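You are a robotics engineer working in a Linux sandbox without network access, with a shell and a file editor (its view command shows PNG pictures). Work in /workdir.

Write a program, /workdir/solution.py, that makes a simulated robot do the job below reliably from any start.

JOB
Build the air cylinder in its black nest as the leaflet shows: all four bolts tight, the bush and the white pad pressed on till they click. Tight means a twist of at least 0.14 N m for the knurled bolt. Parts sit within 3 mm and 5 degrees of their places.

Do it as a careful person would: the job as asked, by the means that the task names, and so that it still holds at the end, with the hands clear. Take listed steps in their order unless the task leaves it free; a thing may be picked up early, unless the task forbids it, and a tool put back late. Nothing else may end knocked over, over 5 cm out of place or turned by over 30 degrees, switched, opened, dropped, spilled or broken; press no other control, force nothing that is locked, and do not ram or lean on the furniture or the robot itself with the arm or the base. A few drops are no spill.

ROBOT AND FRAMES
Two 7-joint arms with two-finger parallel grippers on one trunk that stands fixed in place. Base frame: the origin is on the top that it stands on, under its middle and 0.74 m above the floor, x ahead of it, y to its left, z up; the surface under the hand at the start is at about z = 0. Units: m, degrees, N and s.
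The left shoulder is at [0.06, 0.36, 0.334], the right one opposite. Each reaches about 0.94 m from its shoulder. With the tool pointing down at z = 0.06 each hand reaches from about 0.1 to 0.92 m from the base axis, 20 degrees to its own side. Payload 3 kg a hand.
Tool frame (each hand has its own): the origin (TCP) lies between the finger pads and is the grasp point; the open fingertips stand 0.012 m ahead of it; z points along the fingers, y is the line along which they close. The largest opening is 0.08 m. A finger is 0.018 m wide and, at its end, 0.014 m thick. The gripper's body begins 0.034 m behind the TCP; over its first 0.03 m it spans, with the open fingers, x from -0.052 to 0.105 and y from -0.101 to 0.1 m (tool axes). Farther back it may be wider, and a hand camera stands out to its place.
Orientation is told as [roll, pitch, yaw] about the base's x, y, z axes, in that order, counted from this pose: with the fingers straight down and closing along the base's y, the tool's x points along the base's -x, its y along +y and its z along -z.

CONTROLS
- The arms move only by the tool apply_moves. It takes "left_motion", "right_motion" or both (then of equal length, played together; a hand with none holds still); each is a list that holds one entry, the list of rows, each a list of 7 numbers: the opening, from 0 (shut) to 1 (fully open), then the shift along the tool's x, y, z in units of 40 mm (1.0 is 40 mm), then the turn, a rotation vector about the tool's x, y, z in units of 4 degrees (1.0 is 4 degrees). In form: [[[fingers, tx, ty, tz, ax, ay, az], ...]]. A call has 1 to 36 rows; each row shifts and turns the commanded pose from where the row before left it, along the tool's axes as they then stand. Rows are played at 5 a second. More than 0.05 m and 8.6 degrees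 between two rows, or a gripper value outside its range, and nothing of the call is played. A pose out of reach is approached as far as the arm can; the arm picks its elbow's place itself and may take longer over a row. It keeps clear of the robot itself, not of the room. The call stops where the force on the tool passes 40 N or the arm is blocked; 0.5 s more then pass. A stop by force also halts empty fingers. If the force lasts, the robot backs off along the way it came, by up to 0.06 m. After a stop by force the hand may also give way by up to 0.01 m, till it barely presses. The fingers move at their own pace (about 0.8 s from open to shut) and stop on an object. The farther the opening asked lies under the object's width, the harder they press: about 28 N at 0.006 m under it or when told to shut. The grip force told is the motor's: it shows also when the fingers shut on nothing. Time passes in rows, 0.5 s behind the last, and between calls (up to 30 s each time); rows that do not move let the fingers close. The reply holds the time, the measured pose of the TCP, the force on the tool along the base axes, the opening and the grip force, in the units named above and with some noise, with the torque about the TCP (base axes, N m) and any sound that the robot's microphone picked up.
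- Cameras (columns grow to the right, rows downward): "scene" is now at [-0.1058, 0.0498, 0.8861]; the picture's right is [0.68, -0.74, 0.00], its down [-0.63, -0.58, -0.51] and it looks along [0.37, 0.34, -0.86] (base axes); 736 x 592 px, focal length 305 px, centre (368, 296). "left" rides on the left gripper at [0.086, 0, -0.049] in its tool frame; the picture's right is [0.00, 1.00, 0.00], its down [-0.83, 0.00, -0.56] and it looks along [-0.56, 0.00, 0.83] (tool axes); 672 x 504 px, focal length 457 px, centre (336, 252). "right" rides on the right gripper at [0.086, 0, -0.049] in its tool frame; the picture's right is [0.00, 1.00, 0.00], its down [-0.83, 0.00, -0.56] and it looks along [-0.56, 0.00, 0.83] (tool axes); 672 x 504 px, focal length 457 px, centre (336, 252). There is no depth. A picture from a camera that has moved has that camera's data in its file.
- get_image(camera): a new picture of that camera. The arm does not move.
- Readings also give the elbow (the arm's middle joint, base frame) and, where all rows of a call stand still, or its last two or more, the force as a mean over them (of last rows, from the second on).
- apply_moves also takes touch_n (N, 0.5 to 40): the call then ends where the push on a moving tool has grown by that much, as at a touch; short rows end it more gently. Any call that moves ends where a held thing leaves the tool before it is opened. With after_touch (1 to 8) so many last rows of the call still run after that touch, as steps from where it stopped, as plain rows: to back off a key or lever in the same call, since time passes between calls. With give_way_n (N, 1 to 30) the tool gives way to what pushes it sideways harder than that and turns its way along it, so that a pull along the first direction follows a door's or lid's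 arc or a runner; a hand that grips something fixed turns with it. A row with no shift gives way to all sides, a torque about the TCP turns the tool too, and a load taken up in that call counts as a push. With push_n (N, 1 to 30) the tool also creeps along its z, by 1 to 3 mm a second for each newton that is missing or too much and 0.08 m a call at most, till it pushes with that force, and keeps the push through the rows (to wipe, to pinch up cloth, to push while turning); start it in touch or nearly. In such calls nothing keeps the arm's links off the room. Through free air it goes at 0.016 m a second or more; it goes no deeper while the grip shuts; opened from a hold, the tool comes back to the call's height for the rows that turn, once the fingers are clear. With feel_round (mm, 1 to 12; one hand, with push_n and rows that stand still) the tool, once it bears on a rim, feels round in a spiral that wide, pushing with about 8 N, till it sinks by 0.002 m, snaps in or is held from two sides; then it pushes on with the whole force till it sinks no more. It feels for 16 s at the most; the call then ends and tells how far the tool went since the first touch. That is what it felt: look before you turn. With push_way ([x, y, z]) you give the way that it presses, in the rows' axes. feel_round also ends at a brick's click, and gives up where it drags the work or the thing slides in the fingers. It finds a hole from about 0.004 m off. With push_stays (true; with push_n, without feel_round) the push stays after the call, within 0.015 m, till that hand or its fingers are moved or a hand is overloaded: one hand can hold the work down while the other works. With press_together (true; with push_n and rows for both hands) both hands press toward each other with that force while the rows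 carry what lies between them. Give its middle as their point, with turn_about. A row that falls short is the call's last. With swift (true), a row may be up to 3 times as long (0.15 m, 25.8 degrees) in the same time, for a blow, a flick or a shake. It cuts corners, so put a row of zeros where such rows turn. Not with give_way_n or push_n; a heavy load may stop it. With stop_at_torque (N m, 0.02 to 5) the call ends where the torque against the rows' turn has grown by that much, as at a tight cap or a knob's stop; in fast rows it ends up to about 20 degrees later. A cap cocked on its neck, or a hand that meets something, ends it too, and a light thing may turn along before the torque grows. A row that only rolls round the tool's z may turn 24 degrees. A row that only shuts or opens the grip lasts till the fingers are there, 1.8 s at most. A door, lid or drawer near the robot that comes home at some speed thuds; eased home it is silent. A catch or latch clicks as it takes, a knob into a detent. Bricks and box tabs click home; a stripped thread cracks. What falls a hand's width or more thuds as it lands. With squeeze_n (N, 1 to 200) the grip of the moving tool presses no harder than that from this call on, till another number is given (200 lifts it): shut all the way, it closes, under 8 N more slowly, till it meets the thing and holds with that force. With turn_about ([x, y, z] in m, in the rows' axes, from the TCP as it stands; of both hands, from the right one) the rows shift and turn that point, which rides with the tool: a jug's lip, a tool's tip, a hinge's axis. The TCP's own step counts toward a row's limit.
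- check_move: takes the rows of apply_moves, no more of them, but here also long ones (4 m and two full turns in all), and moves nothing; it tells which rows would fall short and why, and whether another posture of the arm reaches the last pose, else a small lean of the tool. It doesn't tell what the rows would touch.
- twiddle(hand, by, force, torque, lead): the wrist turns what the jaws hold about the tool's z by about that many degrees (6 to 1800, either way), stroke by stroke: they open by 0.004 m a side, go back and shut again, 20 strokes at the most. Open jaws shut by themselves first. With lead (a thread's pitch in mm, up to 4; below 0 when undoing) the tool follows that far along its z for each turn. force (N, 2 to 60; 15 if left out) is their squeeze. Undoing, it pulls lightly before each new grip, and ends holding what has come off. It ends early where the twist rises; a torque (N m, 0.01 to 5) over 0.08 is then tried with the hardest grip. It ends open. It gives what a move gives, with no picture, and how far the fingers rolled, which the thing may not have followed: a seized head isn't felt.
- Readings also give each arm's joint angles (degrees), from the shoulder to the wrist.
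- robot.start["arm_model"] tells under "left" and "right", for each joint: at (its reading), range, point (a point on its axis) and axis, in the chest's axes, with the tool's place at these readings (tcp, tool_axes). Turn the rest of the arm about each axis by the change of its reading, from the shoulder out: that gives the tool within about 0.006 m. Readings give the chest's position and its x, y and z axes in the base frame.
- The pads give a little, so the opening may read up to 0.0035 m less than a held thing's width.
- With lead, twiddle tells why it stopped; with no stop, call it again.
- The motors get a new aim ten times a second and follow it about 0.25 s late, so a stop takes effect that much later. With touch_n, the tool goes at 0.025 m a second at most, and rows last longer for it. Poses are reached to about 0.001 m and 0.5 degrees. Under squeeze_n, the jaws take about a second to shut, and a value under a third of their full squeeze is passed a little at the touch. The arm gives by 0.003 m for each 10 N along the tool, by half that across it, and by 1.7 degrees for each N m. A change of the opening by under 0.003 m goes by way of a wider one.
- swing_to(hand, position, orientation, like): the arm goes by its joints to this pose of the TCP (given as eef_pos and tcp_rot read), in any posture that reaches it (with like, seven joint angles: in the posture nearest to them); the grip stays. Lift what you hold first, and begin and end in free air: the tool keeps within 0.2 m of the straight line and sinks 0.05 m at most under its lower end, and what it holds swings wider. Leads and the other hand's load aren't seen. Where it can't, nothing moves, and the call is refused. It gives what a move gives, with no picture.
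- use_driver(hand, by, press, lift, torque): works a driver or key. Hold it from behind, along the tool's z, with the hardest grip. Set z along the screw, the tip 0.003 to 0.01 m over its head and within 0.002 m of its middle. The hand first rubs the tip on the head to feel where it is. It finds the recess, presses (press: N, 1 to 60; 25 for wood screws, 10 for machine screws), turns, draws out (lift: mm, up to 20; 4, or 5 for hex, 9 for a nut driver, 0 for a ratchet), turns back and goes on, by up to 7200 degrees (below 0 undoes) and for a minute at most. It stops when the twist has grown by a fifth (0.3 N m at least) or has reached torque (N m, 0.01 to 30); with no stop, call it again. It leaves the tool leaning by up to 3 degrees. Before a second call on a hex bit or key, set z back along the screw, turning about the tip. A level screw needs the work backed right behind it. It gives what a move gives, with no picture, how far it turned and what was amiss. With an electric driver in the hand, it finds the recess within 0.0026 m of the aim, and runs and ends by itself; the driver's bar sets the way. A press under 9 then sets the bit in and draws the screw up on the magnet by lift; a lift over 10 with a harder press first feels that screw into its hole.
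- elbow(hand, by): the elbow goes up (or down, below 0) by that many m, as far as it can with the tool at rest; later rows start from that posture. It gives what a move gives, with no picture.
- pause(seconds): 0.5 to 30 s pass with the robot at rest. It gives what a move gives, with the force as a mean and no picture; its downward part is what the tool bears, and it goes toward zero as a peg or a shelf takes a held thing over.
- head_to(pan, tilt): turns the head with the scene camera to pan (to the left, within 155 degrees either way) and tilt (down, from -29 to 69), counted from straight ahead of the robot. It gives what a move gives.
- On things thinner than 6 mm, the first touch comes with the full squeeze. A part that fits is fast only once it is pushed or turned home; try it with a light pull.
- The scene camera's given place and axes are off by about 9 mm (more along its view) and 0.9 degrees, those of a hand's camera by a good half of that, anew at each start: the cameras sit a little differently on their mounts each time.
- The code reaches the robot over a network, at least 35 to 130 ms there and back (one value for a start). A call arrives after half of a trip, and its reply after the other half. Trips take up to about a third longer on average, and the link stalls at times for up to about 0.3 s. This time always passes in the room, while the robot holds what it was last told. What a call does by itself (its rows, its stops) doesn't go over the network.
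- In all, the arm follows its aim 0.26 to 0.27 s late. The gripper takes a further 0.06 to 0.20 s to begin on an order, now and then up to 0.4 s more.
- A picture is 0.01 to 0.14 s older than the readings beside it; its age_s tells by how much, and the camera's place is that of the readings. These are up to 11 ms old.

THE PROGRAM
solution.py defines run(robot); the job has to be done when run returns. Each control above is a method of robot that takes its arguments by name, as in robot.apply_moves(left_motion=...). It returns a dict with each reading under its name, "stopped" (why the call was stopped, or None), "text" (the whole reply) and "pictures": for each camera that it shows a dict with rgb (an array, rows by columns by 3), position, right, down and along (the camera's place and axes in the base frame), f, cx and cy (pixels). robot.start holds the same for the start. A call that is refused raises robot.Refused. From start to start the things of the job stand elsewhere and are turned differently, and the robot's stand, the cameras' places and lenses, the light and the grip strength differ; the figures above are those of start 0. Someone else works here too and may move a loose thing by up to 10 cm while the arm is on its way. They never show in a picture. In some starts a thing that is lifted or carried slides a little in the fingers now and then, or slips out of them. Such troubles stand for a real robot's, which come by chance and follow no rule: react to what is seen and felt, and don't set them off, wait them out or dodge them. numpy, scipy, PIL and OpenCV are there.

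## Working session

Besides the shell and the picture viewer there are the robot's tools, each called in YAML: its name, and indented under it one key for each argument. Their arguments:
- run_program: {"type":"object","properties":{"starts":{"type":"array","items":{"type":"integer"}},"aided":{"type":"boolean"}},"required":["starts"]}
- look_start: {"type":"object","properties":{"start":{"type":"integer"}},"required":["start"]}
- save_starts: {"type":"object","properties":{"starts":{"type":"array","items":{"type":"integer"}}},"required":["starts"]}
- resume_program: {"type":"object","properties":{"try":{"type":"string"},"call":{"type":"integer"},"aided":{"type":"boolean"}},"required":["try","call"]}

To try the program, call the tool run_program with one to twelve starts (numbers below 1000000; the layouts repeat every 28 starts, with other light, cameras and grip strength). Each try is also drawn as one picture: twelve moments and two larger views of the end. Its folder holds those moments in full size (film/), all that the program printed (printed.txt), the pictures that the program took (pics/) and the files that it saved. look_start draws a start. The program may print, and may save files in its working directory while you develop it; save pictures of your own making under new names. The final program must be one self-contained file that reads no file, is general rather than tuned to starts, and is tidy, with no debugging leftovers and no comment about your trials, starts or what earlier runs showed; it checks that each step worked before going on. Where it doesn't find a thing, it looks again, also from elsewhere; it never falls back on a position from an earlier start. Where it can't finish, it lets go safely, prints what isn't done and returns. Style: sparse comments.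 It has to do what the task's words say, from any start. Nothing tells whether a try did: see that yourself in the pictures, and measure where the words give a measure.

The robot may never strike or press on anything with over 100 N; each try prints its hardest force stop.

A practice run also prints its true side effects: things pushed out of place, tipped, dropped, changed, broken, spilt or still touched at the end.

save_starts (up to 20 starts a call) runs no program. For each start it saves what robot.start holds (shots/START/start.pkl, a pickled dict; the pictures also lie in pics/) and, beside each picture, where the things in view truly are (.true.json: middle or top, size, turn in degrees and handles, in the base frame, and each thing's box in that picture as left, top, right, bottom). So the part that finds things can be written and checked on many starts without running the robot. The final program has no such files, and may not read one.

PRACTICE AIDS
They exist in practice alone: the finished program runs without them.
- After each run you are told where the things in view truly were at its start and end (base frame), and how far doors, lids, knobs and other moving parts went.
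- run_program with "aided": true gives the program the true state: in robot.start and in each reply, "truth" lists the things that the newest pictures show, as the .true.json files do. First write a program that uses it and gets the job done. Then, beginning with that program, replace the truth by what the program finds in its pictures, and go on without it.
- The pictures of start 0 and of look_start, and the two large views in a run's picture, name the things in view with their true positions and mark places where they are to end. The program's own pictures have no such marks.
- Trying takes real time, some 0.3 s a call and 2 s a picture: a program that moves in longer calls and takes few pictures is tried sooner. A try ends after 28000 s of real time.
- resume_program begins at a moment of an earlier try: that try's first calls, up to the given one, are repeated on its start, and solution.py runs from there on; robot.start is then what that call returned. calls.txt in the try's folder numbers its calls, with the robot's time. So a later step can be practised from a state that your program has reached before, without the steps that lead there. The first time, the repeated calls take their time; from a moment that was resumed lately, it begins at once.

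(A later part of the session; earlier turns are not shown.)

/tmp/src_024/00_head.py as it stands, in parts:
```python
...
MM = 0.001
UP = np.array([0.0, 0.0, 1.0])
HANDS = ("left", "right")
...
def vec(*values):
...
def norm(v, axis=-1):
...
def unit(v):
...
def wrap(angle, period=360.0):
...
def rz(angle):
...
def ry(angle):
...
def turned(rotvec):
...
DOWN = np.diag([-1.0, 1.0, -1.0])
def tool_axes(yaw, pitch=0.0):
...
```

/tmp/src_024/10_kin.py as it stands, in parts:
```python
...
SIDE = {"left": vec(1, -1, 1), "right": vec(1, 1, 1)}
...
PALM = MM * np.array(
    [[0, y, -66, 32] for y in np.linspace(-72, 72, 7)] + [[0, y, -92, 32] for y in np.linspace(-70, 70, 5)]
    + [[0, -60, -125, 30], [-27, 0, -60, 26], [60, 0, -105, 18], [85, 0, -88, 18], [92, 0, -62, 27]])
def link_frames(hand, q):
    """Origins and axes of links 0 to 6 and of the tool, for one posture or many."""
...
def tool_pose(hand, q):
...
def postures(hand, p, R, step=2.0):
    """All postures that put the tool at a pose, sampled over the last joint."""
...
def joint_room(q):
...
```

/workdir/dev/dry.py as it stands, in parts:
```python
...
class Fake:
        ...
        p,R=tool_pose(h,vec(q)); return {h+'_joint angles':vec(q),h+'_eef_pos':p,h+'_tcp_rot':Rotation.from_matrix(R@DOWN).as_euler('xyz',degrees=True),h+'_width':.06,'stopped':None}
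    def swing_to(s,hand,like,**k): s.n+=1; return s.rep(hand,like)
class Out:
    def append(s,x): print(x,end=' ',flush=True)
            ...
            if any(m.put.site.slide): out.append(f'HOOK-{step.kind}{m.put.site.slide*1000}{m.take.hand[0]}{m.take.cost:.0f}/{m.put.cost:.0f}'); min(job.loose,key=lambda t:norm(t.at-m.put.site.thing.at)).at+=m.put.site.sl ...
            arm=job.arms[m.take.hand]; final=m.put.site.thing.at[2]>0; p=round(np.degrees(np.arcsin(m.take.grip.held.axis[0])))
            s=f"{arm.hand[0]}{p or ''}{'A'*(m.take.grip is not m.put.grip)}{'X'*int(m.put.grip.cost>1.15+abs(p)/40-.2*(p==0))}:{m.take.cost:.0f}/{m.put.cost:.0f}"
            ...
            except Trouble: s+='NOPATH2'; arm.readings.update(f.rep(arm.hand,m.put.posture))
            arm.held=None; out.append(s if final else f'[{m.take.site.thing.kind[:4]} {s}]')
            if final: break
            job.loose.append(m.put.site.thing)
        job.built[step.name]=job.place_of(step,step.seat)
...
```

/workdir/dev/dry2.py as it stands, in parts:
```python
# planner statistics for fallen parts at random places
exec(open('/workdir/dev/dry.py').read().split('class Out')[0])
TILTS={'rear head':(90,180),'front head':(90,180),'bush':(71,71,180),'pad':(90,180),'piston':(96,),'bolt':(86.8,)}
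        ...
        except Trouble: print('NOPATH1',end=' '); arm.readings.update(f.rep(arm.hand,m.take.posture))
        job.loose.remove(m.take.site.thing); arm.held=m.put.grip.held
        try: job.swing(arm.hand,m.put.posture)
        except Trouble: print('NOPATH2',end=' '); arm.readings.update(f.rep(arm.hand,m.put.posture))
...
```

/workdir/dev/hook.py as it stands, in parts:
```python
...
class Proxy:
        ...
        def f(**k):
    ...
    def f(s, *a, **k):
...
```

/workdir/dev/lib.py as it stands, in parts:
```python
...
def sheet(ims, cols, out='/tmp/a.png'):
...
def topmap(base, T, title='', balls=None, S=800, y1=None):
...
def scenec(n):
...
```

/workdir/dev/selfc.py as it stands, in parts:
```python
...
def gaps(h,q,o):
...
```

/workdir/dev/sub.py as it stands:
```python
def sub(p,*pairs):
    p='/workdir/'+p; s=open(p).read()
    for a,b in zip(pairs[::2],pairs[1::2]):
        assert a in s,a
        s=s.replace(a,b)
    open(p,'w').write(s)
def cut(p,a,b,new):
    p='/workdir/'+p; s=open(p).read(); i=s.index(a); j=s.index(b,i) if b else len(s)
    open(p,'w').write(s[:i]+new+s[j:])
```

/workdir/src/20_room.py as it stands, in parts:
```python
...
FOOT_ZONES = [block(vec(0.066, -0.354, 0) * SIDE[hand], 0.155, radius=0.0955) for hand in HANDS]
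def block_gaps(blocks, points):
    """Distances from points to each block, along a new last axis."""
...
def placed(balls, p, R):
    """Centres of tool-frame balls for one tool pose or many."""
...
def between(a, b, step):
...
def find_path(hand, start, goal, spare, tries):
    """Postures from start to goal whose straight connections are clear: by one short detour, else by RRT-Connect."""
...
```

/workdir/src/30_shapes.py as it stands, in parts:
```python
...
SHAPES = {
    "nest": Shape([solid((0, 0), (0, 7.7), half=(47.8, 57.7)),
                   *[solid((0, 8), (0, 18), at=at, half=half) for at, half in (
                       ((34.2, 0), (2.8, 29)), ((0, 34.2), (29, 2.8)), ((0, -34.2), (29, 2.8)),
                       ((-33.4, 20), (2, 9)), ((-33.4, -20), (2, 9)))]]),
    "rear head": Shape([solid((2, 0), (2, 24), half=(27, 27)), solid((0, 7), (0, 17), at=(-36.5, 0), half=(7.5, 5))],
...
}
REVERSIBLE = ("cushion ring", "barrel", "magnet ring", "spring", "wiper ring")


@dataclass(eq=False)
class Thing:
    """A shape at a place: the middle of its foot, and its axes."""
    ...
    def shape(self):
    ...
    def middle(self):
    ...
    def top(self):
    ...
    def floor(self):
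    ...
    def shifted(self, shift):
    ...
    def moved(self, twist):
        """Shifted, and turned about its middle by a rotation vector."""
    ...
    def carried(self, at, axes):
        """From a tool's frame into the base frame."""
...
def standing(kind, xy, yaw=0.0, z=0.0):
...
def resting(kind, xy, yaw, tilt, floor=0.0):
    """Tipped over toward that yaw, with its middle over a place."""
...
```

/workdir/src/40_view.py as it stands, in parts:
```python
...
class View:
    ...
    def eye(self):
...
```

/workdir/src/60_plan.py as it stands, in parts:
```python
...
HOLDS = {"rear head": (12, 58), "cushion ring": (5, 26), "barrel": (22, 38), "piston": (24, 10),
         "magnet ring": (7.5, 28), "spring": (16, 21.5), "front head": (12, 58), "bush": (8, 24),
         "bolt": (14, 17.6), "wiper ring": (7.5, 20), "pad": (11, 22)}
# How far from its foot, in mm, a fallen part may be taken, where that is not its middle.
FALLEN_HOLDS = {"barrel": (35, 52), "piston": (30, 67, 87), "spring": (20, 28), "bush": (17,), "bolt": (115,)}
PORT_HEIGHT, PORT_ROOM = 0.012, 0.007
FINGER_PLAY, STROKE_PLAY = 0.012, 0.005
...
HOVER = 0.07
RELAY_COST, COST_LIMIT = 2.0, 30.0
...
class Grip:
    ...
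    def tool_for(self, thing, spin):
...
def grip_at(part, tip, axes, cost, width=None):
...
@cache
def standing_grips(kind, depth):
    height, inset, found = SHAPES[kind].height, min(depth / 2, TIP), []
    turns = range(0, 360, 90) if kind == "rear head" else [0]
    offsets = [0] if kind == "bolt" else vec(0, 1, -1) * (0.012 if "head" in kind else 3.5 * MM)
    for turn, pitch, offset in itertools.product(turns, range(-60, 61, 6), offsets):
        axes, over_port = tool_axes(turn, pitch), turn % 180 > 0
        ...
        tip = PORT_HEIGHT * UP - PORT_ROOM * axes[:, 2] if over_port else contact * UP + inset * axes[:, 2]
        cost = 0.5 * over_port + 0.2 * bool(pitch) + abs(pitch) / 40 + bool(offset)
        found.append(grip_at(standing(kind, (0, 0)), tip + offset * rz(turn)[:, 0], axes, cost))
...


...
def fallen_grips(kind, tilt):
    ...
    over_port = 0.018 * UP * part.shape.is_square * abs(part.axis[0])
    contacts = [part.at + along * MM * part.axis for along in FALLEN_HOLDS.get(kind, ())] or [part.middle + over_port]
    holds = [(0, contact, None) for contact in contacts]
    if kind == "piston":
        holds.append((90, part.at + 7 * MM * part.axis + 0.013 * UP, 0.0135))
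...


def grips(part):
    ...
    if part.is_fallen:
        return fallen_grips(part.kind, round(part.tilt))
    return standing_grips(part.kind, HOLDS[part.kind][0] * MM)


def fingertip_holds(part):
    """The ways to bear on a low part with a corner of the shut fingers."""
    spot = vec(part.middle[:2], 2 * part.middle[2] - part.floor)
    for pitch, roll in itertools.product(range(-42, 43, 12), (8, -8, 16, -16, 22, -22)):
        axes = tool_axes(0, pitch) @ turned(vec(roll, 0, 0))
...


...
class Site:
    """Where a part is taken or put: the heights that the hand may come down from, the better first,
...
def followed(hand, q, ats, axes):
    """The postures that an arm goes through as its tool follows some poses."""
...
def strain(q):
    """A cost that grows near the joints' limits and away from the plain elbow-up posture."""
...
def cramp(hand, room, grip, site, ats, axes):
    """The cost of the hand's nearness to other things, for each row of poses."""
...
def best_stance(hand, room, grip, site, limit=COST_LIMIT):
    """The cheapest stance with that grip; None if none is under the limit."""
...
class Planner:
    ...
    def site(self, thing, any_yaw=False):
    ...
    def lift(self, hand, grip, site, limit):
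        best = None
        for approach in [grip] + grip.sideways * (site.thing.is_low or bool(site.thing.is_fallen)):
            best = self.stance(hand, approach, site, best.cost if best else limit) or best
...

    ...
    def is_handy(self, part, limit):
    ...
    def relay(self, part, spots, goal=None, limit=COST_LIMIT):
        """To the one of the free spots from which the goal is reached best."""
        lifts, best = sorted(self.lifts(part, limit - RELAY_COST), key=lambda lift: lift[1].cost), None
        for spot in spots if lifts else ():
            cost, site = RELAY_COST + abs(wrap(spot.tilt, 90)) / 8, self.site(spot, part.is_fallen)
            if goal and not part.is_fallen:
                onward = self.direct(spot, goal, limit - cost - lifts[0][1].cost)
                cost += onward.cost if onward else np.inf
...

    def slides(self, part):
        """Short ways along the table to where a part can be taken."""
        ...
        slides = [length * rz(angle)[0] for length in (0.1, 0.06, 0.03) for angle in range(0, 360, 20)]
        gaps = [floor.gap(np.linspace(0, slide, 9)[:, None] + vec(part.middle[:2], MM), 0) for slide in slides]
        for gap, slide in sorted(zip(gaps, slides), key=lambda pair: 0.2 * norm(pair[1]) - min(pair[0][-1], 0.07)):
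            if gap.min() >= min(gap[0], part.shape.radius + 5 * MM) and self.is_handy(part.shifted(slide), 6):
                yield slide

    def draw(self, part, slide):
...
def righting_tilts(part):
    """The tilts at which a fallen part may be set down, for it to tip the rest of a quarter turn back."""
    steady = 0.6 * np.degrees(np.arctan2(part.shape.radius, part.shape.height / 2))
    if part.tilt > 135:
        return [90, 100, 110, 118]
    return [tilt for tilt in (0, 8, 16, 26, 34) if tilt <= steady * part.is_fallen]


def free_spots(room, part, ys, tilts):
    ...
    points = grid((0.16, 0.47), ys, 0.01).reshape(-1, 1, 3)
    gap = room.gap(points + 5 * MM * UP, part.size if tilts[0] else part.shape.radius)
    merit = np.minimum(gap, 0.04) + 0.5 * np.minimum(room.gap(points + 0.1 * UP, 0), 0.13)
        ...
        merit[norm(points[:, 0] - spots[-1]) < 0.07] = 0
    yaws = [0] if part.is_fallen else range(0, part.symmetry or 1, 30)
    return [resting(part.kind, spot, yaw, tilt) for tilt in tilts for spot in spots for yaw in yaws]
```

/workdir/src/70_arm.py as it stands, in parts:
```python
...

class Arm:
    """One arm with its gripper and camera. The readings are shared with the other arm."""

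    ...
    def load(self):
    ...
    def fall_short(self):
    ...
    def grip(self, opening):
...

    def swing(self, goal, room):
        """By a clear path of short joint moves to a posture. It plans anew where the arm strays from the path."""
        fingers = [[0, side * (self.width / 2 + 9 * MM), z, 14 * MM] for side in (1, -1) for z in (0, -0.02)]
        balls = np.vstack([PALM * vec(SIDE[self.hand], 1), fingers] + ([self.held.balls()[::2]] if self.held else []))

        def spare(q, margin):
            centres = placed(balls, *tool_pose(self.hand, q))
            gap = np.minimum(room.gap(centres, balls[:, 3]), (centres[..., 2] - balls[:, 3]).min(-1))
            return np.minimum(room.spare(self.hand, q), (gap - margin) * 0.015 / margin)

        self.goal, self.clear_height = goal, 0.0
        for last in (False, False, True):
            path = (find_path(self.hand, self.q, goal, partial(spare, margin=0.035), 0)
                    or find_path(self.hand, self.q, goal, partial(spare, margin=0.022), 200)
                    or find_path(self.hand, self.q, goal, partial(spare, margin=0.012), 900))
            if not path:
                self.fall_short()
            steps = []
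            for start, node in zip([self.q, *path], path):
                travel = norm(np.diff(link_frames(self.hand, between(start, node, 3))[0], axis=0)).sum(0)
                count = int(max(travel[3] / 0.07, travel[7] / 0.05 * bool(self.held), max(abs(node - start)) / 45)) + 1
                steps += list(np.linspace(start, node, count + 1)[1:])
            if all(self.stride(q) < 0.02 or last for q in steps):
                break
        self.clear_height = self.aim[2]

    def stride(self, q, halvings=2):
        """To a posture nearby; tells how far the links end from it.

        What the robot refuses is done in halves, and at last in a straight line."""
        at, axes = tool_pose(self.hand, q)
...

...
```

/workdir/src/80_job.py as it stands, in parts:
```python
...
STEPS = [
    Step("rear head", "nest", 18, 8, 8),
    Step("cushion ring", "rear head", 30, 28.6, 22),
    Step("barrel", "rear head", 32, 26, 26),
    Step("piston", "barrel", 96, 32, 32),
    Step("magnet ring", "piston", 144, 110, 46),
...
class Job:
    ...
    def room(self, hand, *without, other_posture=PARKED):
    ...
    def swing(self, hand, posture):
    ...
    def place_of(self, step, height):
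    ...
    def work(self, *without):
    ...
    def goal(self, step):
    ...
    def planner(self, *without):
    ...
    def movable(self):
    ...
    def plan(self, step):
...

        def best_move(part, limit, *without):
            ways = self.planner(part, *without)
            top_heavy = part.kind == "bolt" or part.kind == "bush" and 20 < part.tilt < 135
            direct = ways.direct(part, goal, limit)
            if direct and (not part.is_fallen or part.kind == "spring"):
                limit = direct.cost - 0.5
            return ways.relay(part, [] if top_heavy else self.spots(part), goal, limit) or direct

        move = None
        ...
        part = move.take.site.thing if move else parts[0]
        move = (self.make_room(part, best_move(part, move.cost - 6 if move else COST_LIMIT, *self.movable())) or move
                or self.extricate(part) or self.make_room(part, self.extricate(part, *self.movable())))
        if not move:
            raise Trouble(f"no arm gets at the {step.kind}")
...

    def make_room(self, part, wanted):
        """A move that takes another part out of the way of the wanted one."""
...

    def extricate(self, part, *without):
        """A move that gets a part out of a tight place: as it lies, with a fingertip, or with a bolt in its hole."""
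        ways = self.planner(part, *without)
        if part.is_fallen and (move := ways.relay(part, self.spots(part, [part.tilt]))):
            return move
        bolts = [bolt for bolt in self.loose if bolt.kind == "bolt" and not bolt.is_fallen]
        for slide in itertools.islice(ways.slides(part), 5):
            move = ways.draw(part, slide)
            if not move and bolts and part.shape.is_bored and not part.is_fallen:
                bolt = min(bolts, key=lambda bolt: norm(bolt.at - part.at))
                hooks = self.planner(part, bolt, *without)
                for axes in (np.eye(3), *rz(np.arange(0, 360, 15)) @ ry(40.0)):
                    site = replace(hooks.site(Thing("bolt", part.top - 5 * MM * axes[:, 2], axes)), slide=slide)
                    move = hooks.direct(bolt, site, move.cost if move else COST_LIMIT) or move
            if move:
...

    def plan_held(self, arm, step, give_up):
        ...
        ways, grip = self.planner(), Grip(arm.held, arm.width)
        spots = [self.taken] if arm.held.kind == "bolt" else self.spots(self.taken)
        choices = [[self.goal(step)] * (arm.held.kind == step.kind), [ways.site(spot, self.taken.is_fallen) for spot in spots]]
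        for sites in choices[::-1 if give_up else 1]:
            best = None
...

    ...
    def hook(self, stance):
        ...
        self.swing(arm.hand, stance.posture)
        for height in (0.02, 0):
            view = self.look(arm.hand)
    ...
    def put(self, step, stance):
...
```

```bash
cd /workdir; python - <<'E'
exec(open('/workdir/dev/sub.py').read())
sub('src/60_plan.py','[grip] + grip.sideways * (site.thing.is_low or bool(site.thing.is_fallen)):','[grip, *grip.sideways] if site.thing.is_low or site.thing.is_fallen else [grip]:')
E
export OMP_NUM_THREADS=1 OPENBLAS_NUM_THREADS=1; timeout 560 python dev/dry2.py 0 28 > /tmp/d1.txt 2>&1 & timeout 560 python dev/dry2.py 28 56 > /tmp/d2.txt 2>&1; wait; cat /tmp/d1.txt <(echo) /tmp/d2.txt | sort -k4,5 | cut -c1-190
```

```text
44 L 18 barrel [244. 217.] yaw 59 tilt 90 gap 19 wall 644: [barr r -12>70 t8 c1/2] [barr l 42>42 t0 c2/2] OK cpu 17
16 L 15 barrel [255. 243.] yaw 250 tilt 90 gap 13 wall 696: [barr r -12>78 t0 c0/1] [barr r 0>0 t0 c1/0] OK cpu 8
2 L 23 barrel [301. 623.] yaw 68 tilt 90 gap 33 wall 696: [barr l -18>72 t0 c2/1] [barr l 42>42 t0 c2/2] OK cpu 11
30 L 2 barrel [396. 647.] yaw 154 tilt 90 gap 60 wall 796: [barr l -18>72 t0 c2/1] [barr l 18>18 t0 c2/1] OK cpu 12
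38 L 6 bolt [267. 226.] yaw 225 tilt 87 gap 0 wall 696: NONE cpu 44
23 L 1 bolt [281. 332.] yaw 231 tilt 87 gap 0 wall 796: [bolt rA 18>-69 t0 c3/2] OK cpu 5
24 L 10 bolt [291. 149.] yaw 158 tilt 87 gap 22 wall 594: [bolt rA 18>-69 t0 c4/1] OK cpu 5
39 L 27 bolt [304. 353.] yaw 54 tilt 87 gap 1 wall 794: DRAW [bolt r -24>-24 t87 c3/2] [bolt r -18>-18 t87 c2/2] [bolt r -18>-18 t87 c2/2] [bolt r -18>-18 t87 c2/2] cpu 34
25 L 14 bolt [347. 202.] yaw 0 tilt 87 gap 2 wall 594: DRAW [bolt r 18>18 t87 c1/0] [bolt l 6>-81 t0 c1/3] OK cpu 32
11 L 3 bolt [357. 235.] yaw 180 tilt 87 gap 10 wall 700: [bolt lA 24>-63 t0 c6/1] OK cpu 4
9 L 11 bolt [366. 228.] yaw 23 tilt 87 gap 19 wall 696: [bolt r 24>-63 t0 c1/1] OK cpu 3
22 L 21 bolt [368. 364.] yaw 72 tilt 87 gap 0 wall 794: DRAW [bolt rA -18>-18 t87 c4/1] [bolt r -18>-18 t87 c1/1] [bolt r -18>-18 t87 c1/1] [bolt r -18>-18 t87 c1/1] cpu 50
10 L 21 bolt [374. 387.] yaw 75 tilt 87 gap 1 wall 794: NONE cpu 9
8 L 20 bolt [379. 203.] yaw 355 tilt 87 gap 0 wall 798: [bolt l -24>63 t0 c2/1] OK cpu 4
37 L 4 bolt [459.  68.] yaw 83 tilt 87 gap 1 wall 696: NONE cpu 58
36 L 10 bolt [477. 143.] yaw 286 tilt 87 gap 0 wall 594: NONE cpu 10
21 L 8 bush [332. -17.] yaw 152 tilt 180 gap 66 wall 546: [bush r 36>-26 t118 c1/1] [bush l 12>-59 t0 c2/0] OK cpu 18
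7 L 26 bush [332.  44.] yaw 323 tilt 71 gap 5 wall 544: DRAW [bush l 0>-71 t0 c1/1] OK cpu 23
35 L 2 bush [407. 490.] yaw 165 tilt 71 gap 16 wall 796: [bush lA 6>77 t0 c4/1] OK cpu 6
1 L 13 cushion ring [114. 267.] yaw 342 tilt 90 gap 0 wall 596: NONE cpu 65
15 L 26 cushion ring [235. 273.] yaw 294 tilt 90 gap 34 wall 544: [cush r -18>38 t34 c3/1] [cush r 0>0 t0 c0/0] OK cpu 18
29 L 26 cushion ring [242. 165.] yaw 182 tilt 90 gap 14 wall 544: [cush r 42>-22 t26 c2/1] [cush r 0>0 t0 c1/0] OK cpu 12
43 L 14 cushion ring [403. 272.] yaw 16 tilt 90 gap 18 wall 594: [wipe r 0>0 t0 c1/0] [cush lA 36>-20 t34 c5/1] [cush r 0>0 t0 c1/0] OK cpu 47
20 L 24 front head [367. 493.] yaw 166 tilt 90 gap 40 wall 696: [fron l -36>46 t8 c3/1] [fron r -12>-12 t0 c1/2] OK cpu 10
34 L 1 front head [358. 615.] yaw 314 tilt 90 gap 64 wall 796: [fron l 48>-26 t16 c2/1] [fron l 30>30 t0 c1/2] OK cpu 7
48 L 3 front head [236. 324.] yaw 171 tilt 90 gap 31 wall 700: [fron r -18>-18 t90 c1/0] [fron r 6>62 t34 c0/1] [fron r -12>-12 t0 c1/2] OK cpu 23
6 L 12 front head [230. 104.] yaw 124 tilt 180 gap 37 wall 598: [fron r -6>56 t118 c0/1] [fron r 0>56 t34 c1/1] [fron r -18>-18 t0 c1/2] OK cpu 20
18 L 25 magnet ring [336. 554.] yaw 258 tilt 90 gap 33 wall 594: [spri l 36>36 t0 c2/1] [magn l -24>40 t26 c3/1] [magn l 18>18 t0 c1/1] OK cpu 27
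32 L 24 magnet ring [274. 393.] yaw 206 tilt 90 gap 0 wall 696: DRAW [spri l 0>0 t0 c2/0] [fron l 18>18 t0 c1/1] [magn l 42>-22 t26 c1/2] [magn l 30>30 t0 c1/1] OK cpu 75
4 L 20 magnet ring [430. 416.] yaw 289 tilt 90 gap 20 wall 798: [spri l 0>0 t0 c0/0] [magn lA -12>44 t34 c4/2] [magn l 18>18 t0 c1/1] OK cpu 22
46 L 14 magnet ring [214. 299.] yaw 28 tilt 90 gap 36 wall 594: [magn rA -18>38 t34 c5/1] [magn r 0>0 t0 c1/0] OK cpu 17
27 L 0 pad [229. 313.] yaw 113 tilt 180 gap 72 wall 796: [pad r -24>38 t118 c2/1] [pad l -24>40 t26 c6/1] [pad l 18>18 t0 c1/1] OK cpu 34
13 L 25 pad [448. 173.] yaw 308 tilt 180 gap 33 wall 594: [pad r -18>44 t118 c1/1] [pad l -24>40 t26 c3/1] [pad r 0>0 t0 c1/0] OK cpu 27
41 L 18 pad [542.  13.] yaw 276 tilt 180 gap 78 wall 644: [pad r -18>44 t118 c1/1] [pad l -24>40 t26 c4/1] [pad r 0>0 t0 c1/0] OK cpu 32
45 L 25 piston [234. 274.] yaw 287 tilt 96 gap 28 wall 594: [pist rE -18>-18 t96 c2/2] [pist r 0>0 t96 c1/0] [pist rA -18>78 t0 c3/1] [pist r -24>-24 t0 c1/1] OK cpu 50
3 L 22 piston [264. 591.] yaw 85 tilt 96 gap 0 wall 794: [pist l -24>64 t8 c2/2] [pist l 42>42 t0 c2/2] OK cpu 14
31 L 15 piston [333. 548.] yaw 24 tilt 96 gap 9 wall 696: [pist l -18>78 t0 c1/1] [pist r 0>0 t0 c1/0] OK cpu 7
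17 L 20 piston [367. 613.] yaw 220 tilt 96 gap 51 wall 798: [pist l -18>78 t0 c2/1] [pist l 18>18 t0 c1/1] OK cpu 9
0 L 23 rear head [304. 497.] yaw 97 tilt 180 gap 39 wall 696: [rear l 30>-32 t118 c1/1] [rear l 6>62 t34 c3/1] [rear l 36>36 t0 c4/2] OK cpu 11
14 L 4 rear head [406. 508.] yaw 274 tilt 180 gap 8 wall 696: [pist l 0>0 t0 c0/0] [rear l -24>56 t100 c3/1] [rear l 6>62 t34 c7/1] [rear l 6>6 t0 c5/3] OK cpu 39
28 L 18 rear head [351. 455.] yaw 319 tilt 180 gap 26 wall 644: [rear l 36>-34 t110 c2/1] [rear l 6>62 t34 c2/1] [rear l -12>-12 t0 c5/4] OK cpu 19
42 L 2 rear head [246. 319.] yaw 274 tilt 90 gap 10 wall 796: [rear r 54>-28 t8 c3/2] [rear r 0>0 t0 c1/1] [rear l 6>6 t0 c1/3] OK cpu 16
33 L 24 spring [287. 434.] yaw 205 tilt 90 gap 0 wall 696: DRAW [spri l 24>-66 t0 c3/1] OK cpu 21
19 L 16 spring [339. 550.] yaw 333 tilt 90 gap 28 wall 596: DRAW [spri l 36>-54 t0 c1/1] OK cpu 20
5 L 18 spring [377. 526.] yaw 291 tilt 90 gap 69 wall 644: [spri l 18>-72 t0 c2/1] OK cpu 5
47 L 2 spring [391. 451.] yaw 72 tilt 90 gap 1 wall 796: DRAW [spri lA -12>78 t0 c3/1] OK cpu 20
12 L 17 wiper ring [323. 199.] yaw 341 tilt 90 gap 1 wall 596: DRAW [wipe l 36>-20 t34 c1/1] [wipe r 0>0 t0 c1/0] OK cpu 29
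26 L 24 wiper ring [157. 471.] yaw 84 tilt 90 gap 42 wall 696: [wipe lA 36>-20 t34 c6/1] [wipe l 24>24 t0 c1/1] OK cpu 11
40 L 15 wiper ring [292. 430.] yaw 171 tilt 90 gap 0 wall 696: [wipe lEA 36>36 t90 c6/2] [wipe l 36>-20 t34 c2/1] [wipe l 24>24 t0 c1/1] OK cpu 23
```

```bash
cd /workdir; cat > /tmp/ed.py <<'E'
exec(open('/workdir/dev/sub.py').read())
sub('src/30_shapes.py','''"spring", "wiper ring")
''','''"spring", "wiper ring")
LYING_TILT = dict.fromkeys(SHAPES, 90.0) | {"piston": 96.0, "bush": 71.0, "bolt": 86.8}
''')
sub('src/60_plan.py',
'''# How far from its foot, in mm, a fallen part may be taken, where that is not its middle.
FALLEN_HOLDS = {"barrel": (35, 52), "piston": (30, 67, 87), "spring": (20, 28), "bush": (17,), "bolt": (115,)}
''','''# How far from its foot a fallen part may be taken, where that is not its middle, and how wide it is there.
FALLEN_HOLDS = {"barrel": ((35, 38), (52, 38)), "piston": ((67, 10), (87, 10), (30, 10), (7, 31)),
                "spring": ((28, 21.5),), "bush": ((17, 24), (2, 16)), "bolt": ((115, 17.6), (78, 6), (30, 6))}
''',
'''    contacts = [part.at + along * MM * part.axis for along in FALLEN_HOLDS.get(kind, ())] or [part.middle + over_port]
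    holds = [(0, contact, None) for contact in contacts]
''','''    holds = ([(0, part.at + along * MM * part.axis, width * MM) for along, width in FALLEN_HOLDS.get(kind, ())]
             or [(0, part.middle + over_port, None)])
''',
'''    spot = vec(part.middle[:2], 2 * part.middle[2] - part.floor)
''','''    points = part.balls()[:, :3]
    spot = points[points[:, 2] > points[:, 2].max() - MM].mean(0)
''',
'''        for spot in spots if lifts else ():
            cost, site = RELAY_COST + abs(wrap(spot.tilt, 90)) / 8, self.site(spot, part.is_fallen)
            if goal and not part.is_fallen:
''','''        if goal:
            spots = [spot.moved(vec(0, 0, 0, yaw * UP)) for spot in spots for yaw in range(0, spot.symmetry or 1, 30)]
        for spot in spots if lifts else ():
            cost, site = RELAY_COST + abs(wrap(spot.tilt, 90)) / 8, self.site(spot, any_yaw=not goal)
            if goal:
''',
'''        gaps = [floor.gap(np.linspace(0, slide, 9)[:, None] + vec(part.middle[:2], MM), 0) for slide in slides]
        for gap, slide in sorted(zip(gaps, slides), key=lambda pair: 0.2 * norm(pair[1]) - min(pair[0][-1], 0.07)):
            if gap.min() >= min(gap[0], part.shape.radius + 5 * MM) and self.is_handy(part.shifted(slide), 6):
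                yield slide
''','''        gaps = floor.gap(np.linspace(0, slides, 9, axis=1)[:, :, None] + part.balls()[:, :3] * (1, 1, 0), 0)
        rolling = norm(np.cross(unit(np.array(slides)), part.axis))
        for k in np.argsort(0.2 * norm(slides) + 0.1 * rolling - np.minimum(gaps[:, -1], 0.055)):
            if gaps[k].min() >= min(gaps[k, 0], 5 * MM) and self.is_handy(part.shifted(slides[k]), 6):
                yield slides[k]
''',
'''    steady = 0.6 * np.degrees(np.arctan2(part.shape.radius, part.shape.height / 2))
    if part.tilt > 135:
        return [90, 100, 110, 118]
''','''    steady = 0.6 * np.degrees(np.arctan2(part.shape.radius, part.shape.height / 2))
    if part.tilt > 135:
        return [90, 99, 108] + [114, 119] * (not part.shape.is_square)
    if part.kind == "bolt" or part.kind == "bush" and part.tilt > 45:
        return []
''',
'part.size if tilts[0] else part.shape.radius','part.size if max(tilts, default=0) > 45 else part.shape.radius',
'''    yaws = [0] if part.is_fallen else range(0, part.symmetry or 1, 30)
    return [resting(part.kind, spot, yaw, tilt) for tilt in tilts for spot in spots for yaw in yaws]
''','''    return [resting(part.kind, spot, 0, tilt) for tilt in tilts for spot in spots]
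''')
sub('src/80_job.py',
'''            top_heavy = part.kind == "bolt" or part.kind == "bush" and 20 < part.tilt < 135
            direct = ways.direct(part, goal, limit)
            if direct and (not part.is_fallen or part.kind == "spring"):
                limit = direct.cost - 0.5
            return ways.relay(part, [] if top_heavy else self.spots(part), goal, limit) or direct
''','''            direct = ways.direct(part, goal, limit)
            if direct and (not part.is_fallen or part.kind == "spring"):
                limit = direct.cost - 0.5
            return ways.relay(part, self.spots(part), None if part.is_fallen else goal, limit) or direct
''',
'''        move = (self.make_room(part, best_move(part, move.cost - 6 if move else COST_LIMIT, *self.movable())) or move
                or self.extricate(part)''','''        move = (self.make_room(part, best_move(part, move.cost - 6 if move else COST_LIMIT, *self.movable())) or move
                or self.lay_elsewhere(part, goal) or self.extricate(part)''',
''' or self.make_room(part, self.extricate(''','''
                or self.make_room(part, self.extricate(''',
'''        if part.is_fallen and (move := ways.relay(part, self.spots(part, [part.tilt]))):
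            return move
''','',
'''    def extricate(self, part, *without):
        """A move that gets a part out of a tight place: as it lies, with''','''    def lay_elsewhere(self, part, goal):
        """A move that takes a fallen part, as it lies, to where it can be righted."""
        spots = self.spots(part, [LYING_TILT[part.kind]]) if part.is_fallen else []
        return self.planner(part).relay(part, spots, None if righting_tilts(part) else goal)

    def extricate(self, part, *without):
        """A move that draws a part out of a tight place: with''')
cut('src/80_job.py','        spots = [self.taken] if','        for sites in choices','''        spots = [ways.site(spot, any_yaw=True) for spot in self.spots(self.taken)] or [ways.site(self.taken)]
        choices = [[self.goal(step)] * (arm.held.kind == step.kind), spots][::-1 if give_up else 1]
        lying = [ways.site(spot, any_yaw=True) for spot in self.spots(self.taken, [LYING_TILT[arm.held.kind]])]
''')
sub('src/80_job.py','for sites in choices[::-1 if give_up else 1]:','for sites in *choices, lying:')
cut('src/70_arm.py','    def swing(self, goal','    def stride','''    def swing(self, goal, room):
        """By a clear path of short joint moves to a posture. It plans anew where the arm strays from the path."""
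        self.goal, self.clear_height = goal, 0.0
        for last in (False, False, True):
            if all(self.stride(q) < 0.02 or last for q in self.route(goal, room)):
                break
        self.clear_height = self.aim[2]

    def route(self, goal, room):
        """Postures on the way to a goal. A part is carried in small steps, and level if that can be done."""
        fingers = [[0, side * (self.width / 2 + 9 * MM), z, 14 * MM] for side in (1, -1) for z in (0, -0.02)]
        balls = np.vstack([PALM * vec(SIDE[self.hand], 1), fingers] + ([self.held.balls()[::2]] if self.held else []))

        def spare(q):
            q = mended(q)
            centres = placed(balls, *tool_pose(self.hand, q))
            gap = np.minimum(room.gap(centres, balls[:, 3]), (centres[..., 2] - balls[:, 3]).min(-1))
            return np.minimum(room.spare(self.hand, q), (gap - margin) * 0.015 / margin) - (joint_room(q) < -2)

        ways = [(np.array, 0.035, 0), (np.array, 0.022, 200), (np.array, 0.012, 900)]
        if self.held and not self.load.is_fallen and not self.held.carried(*tool_pose(self.hand, goal)).is_fallen:
            ways = [(partial(levelled, self.hand, self.held.axis), margin, 0) for margin in (0.035, 0.02)] + ways
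        for mended, margin, tries in ways:
            if path := find_path(self.hand, self.q, goal, spare, tries):
                legs = [mended(between(start, node, 0.5)) for start, node in zip([self.q, *path], path)]
                if max(np.abs(np.diff(leg, axis=0)).max() for leg in legs) < 2:
                    return [q for leg in legs for q in paced(self.hand, leg, bool(self.held))][:-1] + [goal]
        return self.fall_short()

''')
sub('src/70_arm.py','class Arm:','''def levelled(hand, axis, q):
    """Postures near the given ones in which an axis of the tool frame stands upright."""
    for _ in range(3):
        at, axes = tool_pose(hand, q)
        q = followed(hand, q, [at], [turned(np.degrees(np.cross(axes @ axis, UP))) @ axes])[0]
    return q


def paced(hand, leg, gently):
    """Every so many of a fine row of postures, up to the last."""
    travel = norm(np.diff(link_frames(hand, leg)[0], axis=0))
    turn = np.abs(np.diff(leg, axis=0)).max(1) / (25 if gently else 45)
    way = np.cumsum(np.max([travel[:, 3] / 0.07, travel[:, 7] / 0.06 * gently, turn], 0))
    return leg[1:][np.searchsorted(way, np.linspace(0, way[-1], int(way[-1]) + 2)[1:])]


class Arm:''')
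sub('dev/dry.py','job.loose.append(m.put.site.thing)','job.loose.append(m.put.grip.held.carried(m.put.at,m.put.axes))')
E
python /tmp/ed.py; python - <<'E'
exec(open('/workdir/dev/sub.py').read())
sub('dev/dry.py','''    def swing_to(s,hand,like,**k): s.n+=1; return''','''    def swing_to(s,hand,like,**k): s.n+=1; s.__dict__.setdefault('Q',[]).append(vec(like)); return''',
'''arm.held=m.put.grip.held
''','''arm.held=m.put.grip.held; f.Q=[arm.q]
''','''            arm.held=None; out''','''            s+='(%d,%.0f)'%(len(f.Q)-1,max([0]+[arm.held.carried(*tool_pose(arm.hand,(a+b)/2)).tilt for a,b in zip(f.Q,f.Q[1:])]))
            arm.held=None; out''','final=m.put.site.thing.at[2]>0','final=m.put.site.thing.at[2]==step.release*MM')
E
export OMP_NUM_THREADS=1 OPENBLAS_NUM_THREADS=1; timeout 400 python dev/dry.py 0 1 24 9 > /tmp/d1.txt 2>&1 & timeout 400 python dev/dry2.py 100 130 9 > /tmp/d2.txt 2>&1; wait; cat /tmp/d1.txt <(echo) /tmp/d2.txt | cut -c1-400
```

```text
0 l-18:3/3(11,1) l6:1/2(10,12) l18:1/1(3,0) l18:1/1(4,0) l-18:3/1(12,29) l18:1/2(4,0) l42:2/2(6,0) l18:1/1(4,0) l12:1/1(6,0) r-18:1/1(6,0) l12:1/1(5,0) l18:1/1(5,0) r-24:3/1(9,0) r24:1/2(6,0) swings 171 cpu 44 10
1 [rear l-6:3/1(8,0)] l-18:2/2(9,0) l6:4/2(16,91) r-24:2/1(4,0) l18:1/1(3,0) l30:1/1(7,0) l-18:2/2(6,1) l30:1/2(5,0) l18:1/1(8,0) l12:1/1(7,0) r-18:1/1(7,0) l12:1/1(5,0) l18:1/1(5,0) l-12:5/2(12,46) r24:1/2(11,0) swings 228 cpu 67 11
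24 r-6:3/3(6,0) r:0/0(5,0) HOOK-barrel[-17.36  98.48   0.  ]l1/1 l54:3/2(6,0) l24:1/1(5,0) l36:3/1(6,0) l30:2/1(7,1) l30:1/2(5,0) [bush l42:2/2(9,0)] r:0/0(6,0) r-6:1/1(7,0) r:0/1(5,0) r:0/0(6,0) r-6:1/1(5,0) l42X:6/3(33,96) l24:3/1(7,1) swings 207 cpu 150 11
9 r:1/0(3,0) r:0/0(6,0) r:0/0(3,0) r:0/0(4,0) r:2/0(6,0) l48:4/2(7,0) r-18X:4/3(10,0) r:1/0(10,0) r:0/0(6,0) r:0/0(4,0) r:0/0(3,0) r:0/0(8,0) r18:1/1(6,0) r:0/0(8,0) swings 147 cpu 28 5

100 L 21 bolt [442. 234.] yaw 103 tilt 87 gap 2 wall 794: DRAW [bolt lA 0>0 t87 c3/1] [bolt l -18>69 t0 c1/1] OK cpu 58
101 L 8 bolt [404. 144.] yaw 186 tilt 87 gap 2 wall 546: NONE cpu 33
102 L 12 bolt [380. 176.] yaw 332 tilt 87 gap 2 wall 598: NONE cpu 14
103 L 15 bolt [360. 240.] yaw 81 tilt 87 gap 6 wall 696: [bolt rA -24>-24 t87 c6/2] [bolt r 12>-75 t0 c2/1] OK cpu 39
104 L 19 bolt [232. 142.] yaw 194 tilt 87 gap 2 wall 594: [bolt r 30>-57 t0 c2/2] OK cpu 7
105 L 7 bolt [285. 243.] yaw 164 tilt 87 gap 24 wall 796: [bolt rA 12>-75 t0 c5/6] OK cpu 13
106 L 15 bolt [367. 302.] yaw 25 tilt 87 gap 1 wall 696: DRAW [bolt r 6>6 t87 c0/0] [bolt r 12>-75 t0 c2/1] OK cpu 55
107 L 2 bolt [302. 279.] yaw 80 tilt 87 gap 16 wall 796: [bolt l 24>24 t87 c3/1] [bolt l -12>75 t0 c1/1] OK cpu 37
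108 L 0 bolt [305. 272.] yaw 80 tilt 87 gap 15 wall 796: DRAW [bolt l 18>18 t87 c5/1] [bolt l 42>-45 t0 c2/2] OK cpu 60
109 L 15 bolt [295. 220.] yaw 75 tilt 87 gap 21 wall 696: [bolt r 6>-81 t0 c2/1] OK cpu 6
110 L 16 bolt [381.  23.] yaw 299 tilt 87 gap 1 wall 596: [bolt l -6>81 t0 c2/1] OK cpu 6
111 L 13 bolt [333. 148.] yaw 287 tilt 87 gap 0 wall 596: [bolt rA 6>6 t87 c4/1] [bolt r -6>81 t0 c0/1] OK cpu 28
```

```bash
cd /workdir; cat > /tmp/t.py <<'E'
exec(open('/workdir/dev/lib.py').read())
ims=[]
for n,ex in (24,[]),(8,[resting('bolt',(.404,.144),186,86.8)]),(12,[resting('bolt',(.380,.176),332,86.8)]):
    base,T=scenec(n); ims.append(topmap(base,T+ex,n,S=640))
    if n==24: print([(t.kind,(t.at*1000).round()) for t in T])
sheet(ims,3)
E
python /tmp/t.py; grep -h -A2 ">> take stance barrel" runs/*start{24,136}/log.txt | grep ">>" | cut -c1-220 | tail -4
```

```text
[('nest', array([330., 366.,   0.])), ('rear head', array([215., 314.,   0.])), ('front head', array([356., 484.,   0.])), ('bolt', array([417.,  99.,   6.])), ('bolt', array([391., 186.,   6.])), ('bolt', array([403., 143.,   6.])), ('bolt', array([378., 231.,   6.])), ('cushion ring', array([248., 184.,   0.])), ('wiper ring', array([237., 405.,   0.])), ('spring', array([247., 609.,   0.])), ('bush', array([193., 474.,   0.])), ('magnet ring', array([175., 540.,   0.])), ('pad', array([457., 414.,   0.])), ('barrel', array([ 91., 470.,   0.])), ('piston', array([351., 579.,   0.])), ('bolt block', array([397., 165.,   0.]))]
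```

View /tmp/a.png

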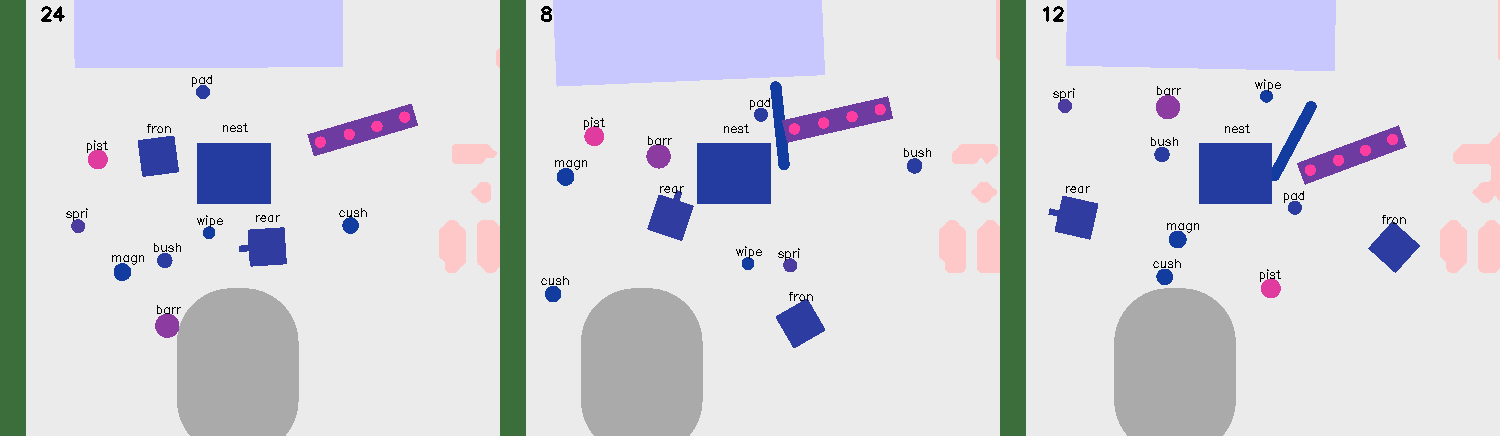

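```bash
cd /workdir; ls -d runs/*start24 runs/*start136; cat > /tmp/t.py <<'E'
exec(open('/workdir/dev/dry.py').read().split('class Out')[0])
base,T=scenec(24); base.left_wall+=.005; f=Fake(); job=Job(f); job.base=base; job.built={'nest':T[0]}; job.fixtures=[T[-1]]; job.loose=T[1:-1]
part=[t for t in T if t.kind=='barrel'][0]; ways=job.planner(part); site=ways.site(part)
for hand in HANDS:
  room=ways.rooms[hand]
  for pitch in range(-84,85,6):
    axes=tool_axes(0,pitch); g=grip_at(standing('barrel',(0,0)),.06*UP+.008*axes[:,2],axes,0); out=[]
    spins=np.arange(0,360,7.5); ats,ax=g.tool_for(part,spins[:,None]); c=cramp(hand,room,g,site,ats,ax)
    for k in np.nonzero(np.isfinite(c))[0]:
        q=postures(hand,ats[k,0],ax[k,0],3.)
        if len(q):
            s=room.spare(hand,q); st=strain(q); i=np.argmax(np.minimum(s,.0)*1000-np.minimum(st,20))
            if s[i]>-.015: out.append('%d:c%.1f,s%.0f,st%.1f'%(spins[k],c[k],s[i]*1000,st[i])+('' if np.isfinite(st[i]) else str(q[i].round().astype(int).tolist())))
    if out: print(hand,pitch,np.isfinite(c).sum(),*out[:5])
E
python /tmp/t.py | cut -c1-330
```

```text
runs/009_start24
runs/012_start24
runs/015_start136
left -48 6 240:c1.7,s-1,st2.8 247:c0.8,s-5,st2.6 255:c0.8,s-13,st2.7
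left -42 6 240:c1.2,s-12,stinf[-123, -97, 113, 168, 78, 116, 118] 255:c0.3,s-0,stinf[-153, -27, 99, 174, 42, 58, -209] 262:c0.3,s1,stinf[23, 25, -82, 174, 42, 58, -206] 270:c0.7,s-1,stinf[20, 28, -81, 174, 46, 61, -206] 277:c1.5,s1,stinf[17, 30, -81, 174, 51, 64, -206]
```

```bash
cd /workdir; for r in 012_start24 015_start136; do awk '/==== step 2/{p=1} /==== step 3/{p=0} p' runs/$r/log.txt | grep -v -E "err|pause" | cut -c1-250 | sed 's/F\[[^]]*\] T\[[^]]*\]//' | head -22; done
```

```text
(no output)
```

```bash
cd /workdir; tail -3 runs/015_start136/log.txt | cut -c1-200; grep -c . runs/0*_start{24,136}/log.txt; cat > /tmp/t.py <<'E'
exec(open('/workdir/dev/dry.py').read().split('class Out')[0])
for n in range(28):
    base,T=scenec(n)
    for t in T:
        g=block_gaps(FOOT_ZONES,t.at).min()
        if g<.055 and t.kind not in('bolt','bolt block','nest'): print(n,t.kind,(t.at[:2]*1000).round(),'gap %.0f wall %.0f'%(g*1000,base.left_wall*1000))
E
python /tmp/t.py
```

```text
right 1 56.0 [ 67.  15. -14.  94.   8.  88.   0.] [-3.7 -0.2  4.2 -0.  -0.9 -0.1  0.5] [0.4 0.2 0.1] None
right 1 57.3 [ 73.   7. -16. 105.   1.  74. -13.] [-8.7 -0.3  9.1  0.2 -1.3 -0.2  0.6] [-0.1 -0.4  0.2] None
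83.54416561126709
runs/009_start24/log.txt:12
runs/012_start24/log.txt:14
runs/015_start136/log.txt:33
0 wiper ring [191. 305.] gap 39 wall 791
2 rear head [193. 280.] gap 51 wall 791
3 bush [ 84. 228.] gap 32 wall 695
4 bush [166. 424.] gap 26 wall 691
6 bush [155. 256.] gap 37 wall 691
6 barrel [198. 398.] gap 44 wall 691
7 wiper ring [193. 430.] gap 53 wall 791
9 front head [ 87. 221.] gap 39 wall 589
10 cushion ring [125. 471.] gap 35 wall 589
11 cushion ring [167. 399.] gap 15 wall 691
11 wiper ring [165. 265.] gap 37 wall 691
11 barrel [163. 466.] gap 52 wall 691
12 cushion ring [168. 376.] gap 9 wall 593
13 magnet ring [141. 437.] gap 16 wall 591
14 magnet ring [174. 336.] gap 14 wall 589
15 magnet ring [205. 356.] gap 43 wall 691
16 magnet ring [104. 484.] gap 40 wall 591
16 barrel [195. 400.] gap 42 wall 591
17 spring [190. 361.] gap 29 wall 591
19 piston [169. 256.] gap 46 wall 589
24 barrel [ 91. 470.] gap 23 wall 691
```

```bash
cd /workdir; python - <<'E'
exec(open('/workdir/dev/sub.py').read())
sub('src/80_job.py','''                for axes in (np.eye(3), *rz(np.arange(0, 360, 15)) @ ry(40.0)):
                    site = replace(hooks.site(Thing("bolt", part.top - 5 * MM * axes[:, 2], axes)), slide=slide)
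''','''                leans = rz(np.arange(0, 360, 15)) @ ry(40.0) if "ring" in part.kind else ()
                for pose in (standing("bolt", part.at, 0, 3 * MM + 0.15 * part.top[2]),
                             *(Thing("bolt", part.top - 5 * MM * axes[:, 2], axes) for axes in leans)):
                    site = Site(pose, (max(HOVER, part.top[2] + 0.02),), self.work(), slide=slide)
''','for height in (0.02, 0):','for height in (part.top[2] + 0.01, 0):')
E
cat > /tmp/t.py <<'E'
exec(open('/workdir/dev/dry.py').read().split('class Out')[0])
def mk(n):
    base,T=scenec(n); base.left_wall+=.005; f=Fake(); job=Job(f); job.base=base; job.built={'nest':T[0]}; job.fixtures=[T[-1]]; job.loose=T[1:-1]; return job,T
S=lambda x:f'{x.hand} {x.at*1000} {Rotation.from_matrix(x.axes @ DOWN).as_euler("xyz", degrees=True)} q{x.posture.round()} cost {x.cost:.1f} slide {x.site.slide}'
job,T=mk(24)
part=[t for t in T if t.kind=='barrel'][0]
m=job.extricate(part); print(m and (S(m.take), m.put and S(m.put)))
ways=job.planner(part); site=ways.site(part)
for depth in (.022,.012,.008):
    b=[s for g in standing_grips('barrel',depth) for h in HANDS if (s:=best_stance(h,ways.rooms[h],g,site))]
    print(depth,len(b),b and S(min(b,key=lambda s:s.cost)))
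E
time python /tmp/t.py
```

```text
None
0.022 0 []
0.012 5 left [ 97.61 476.18  70.5 ] [-0. 60. 45.] q[-69.  -6.  13. 168.  -9.  78.  -5.] cost 6.6 slide (0.0, 0.0, 0.0)
0.008 6 left [ 98.84 477.41  71.5 ] [-0. 60. 45.] q[-69.  -6.  13. 167.  -9.  78.  -5.] cost 6.3 slide (0.0, 0.0, 0.0)
real	1m45.936s
user	1m33.966s
sys	0m10.659s
```

```bash
cd /workdir; python - <<'E'
exec(open('/workdir/dev/sub.py').read())
sub('src/80_job.py','site = Site(pose, (max(HOVER, part.top[2] + 0.02),), self.work(), slide=slide)','site = replace(hooks.site(pose), slide=slide)',
'part.shape.is_bored and not part.is_fallen','part.shape.is_bored and part.is_low and not part.is_fallen')
sub('src/60_plan.py','def standing_grips(kind, depth):','def standing_grips(kind, depth, handicap=0.0):',
'cost = 0.5 * over_port +','cost = handicap + 0.5 * over_port +',
'''    return standing_grips(part.kind, HOLDS[part.kind][0] * MM)
''','''    depth, is_long = HOLDS[part.kind][0] * MM, part.kind in ("barrel", "piston", "spring")
    return standing_grips(part.kind, depth) + (standing_grips(part.kind, 0.011, 2.0) if is_long else [])
''')
E
cat > /tmp/t.py <<'E'
exec(open('/workdir/dev/dry.py').read().split('class Out')[0])
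def mk(n,k):
    base,T=scenec(n); base.left_wall+=.005; f=Fake(); job=Job(f); job.base=base; job.built={'nest':T[0]}; job.fixtures=[T[-1]]; job.loose=T[1:-1]
    for s in STEPS[:k+1]:
        src=[t for t in job.loose if t.kind==s.kind][0]; job.loose.remove(src)
        if s is not STEPS[k]: job.built[s.name]=job.place_of(s,s.seat)
    return job,T
S=lambda x:f'{x.hand} {x.at*1000} {Rotation.from_matrix(x.axes @ DOWN).as_euler("xyz", degrees=True)} q{x.posture.round()} cost {x.cost:.1f} slide {x.site.slide}'
for n,p in (8,resting('bolt',(.404,.144),186,86.8)),(12,resting('bolt',(.380,.176),332,86.8)):
    job,T=mk(n,9); job.loose.append(p); ways=job.planner(p)
    for sl in itertools.islice(ways.slides(p),8):
        m=ways.draw(p,sl); print(n,sl*1000,m and S(m.take))
E
export OMP_NUM_THREADS=1 OPENBLAS_NUM_THREADS=1; timeout 400 python dev/dry.py 24 > /tmp/d1.txt 2>&1 & time python /tmp/t.py; wait; cat /tmp/d1.txt
```

```text
8 [-100.   -0.    0.] None
24 r-6:3/3(6,0) r:0/0(6,0) l54X:9/4(10,1) l24:1/1(5,0) l36:3/1(6,0) l30:2/1(6,1) l30:1/2(6,0) [bush l42:2/2(11,43)] r:0/0(5,0) r-6:1/1(8,0) r:0/1(5,0) r:0/0(7,0) r-6:1/1(6,0) l42X:6/3(27,81) l24:3/1(6,1) swings 216 cpu 120 13
real	0m10.951s
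user	0m9.396s
sys	0m1.430s
```

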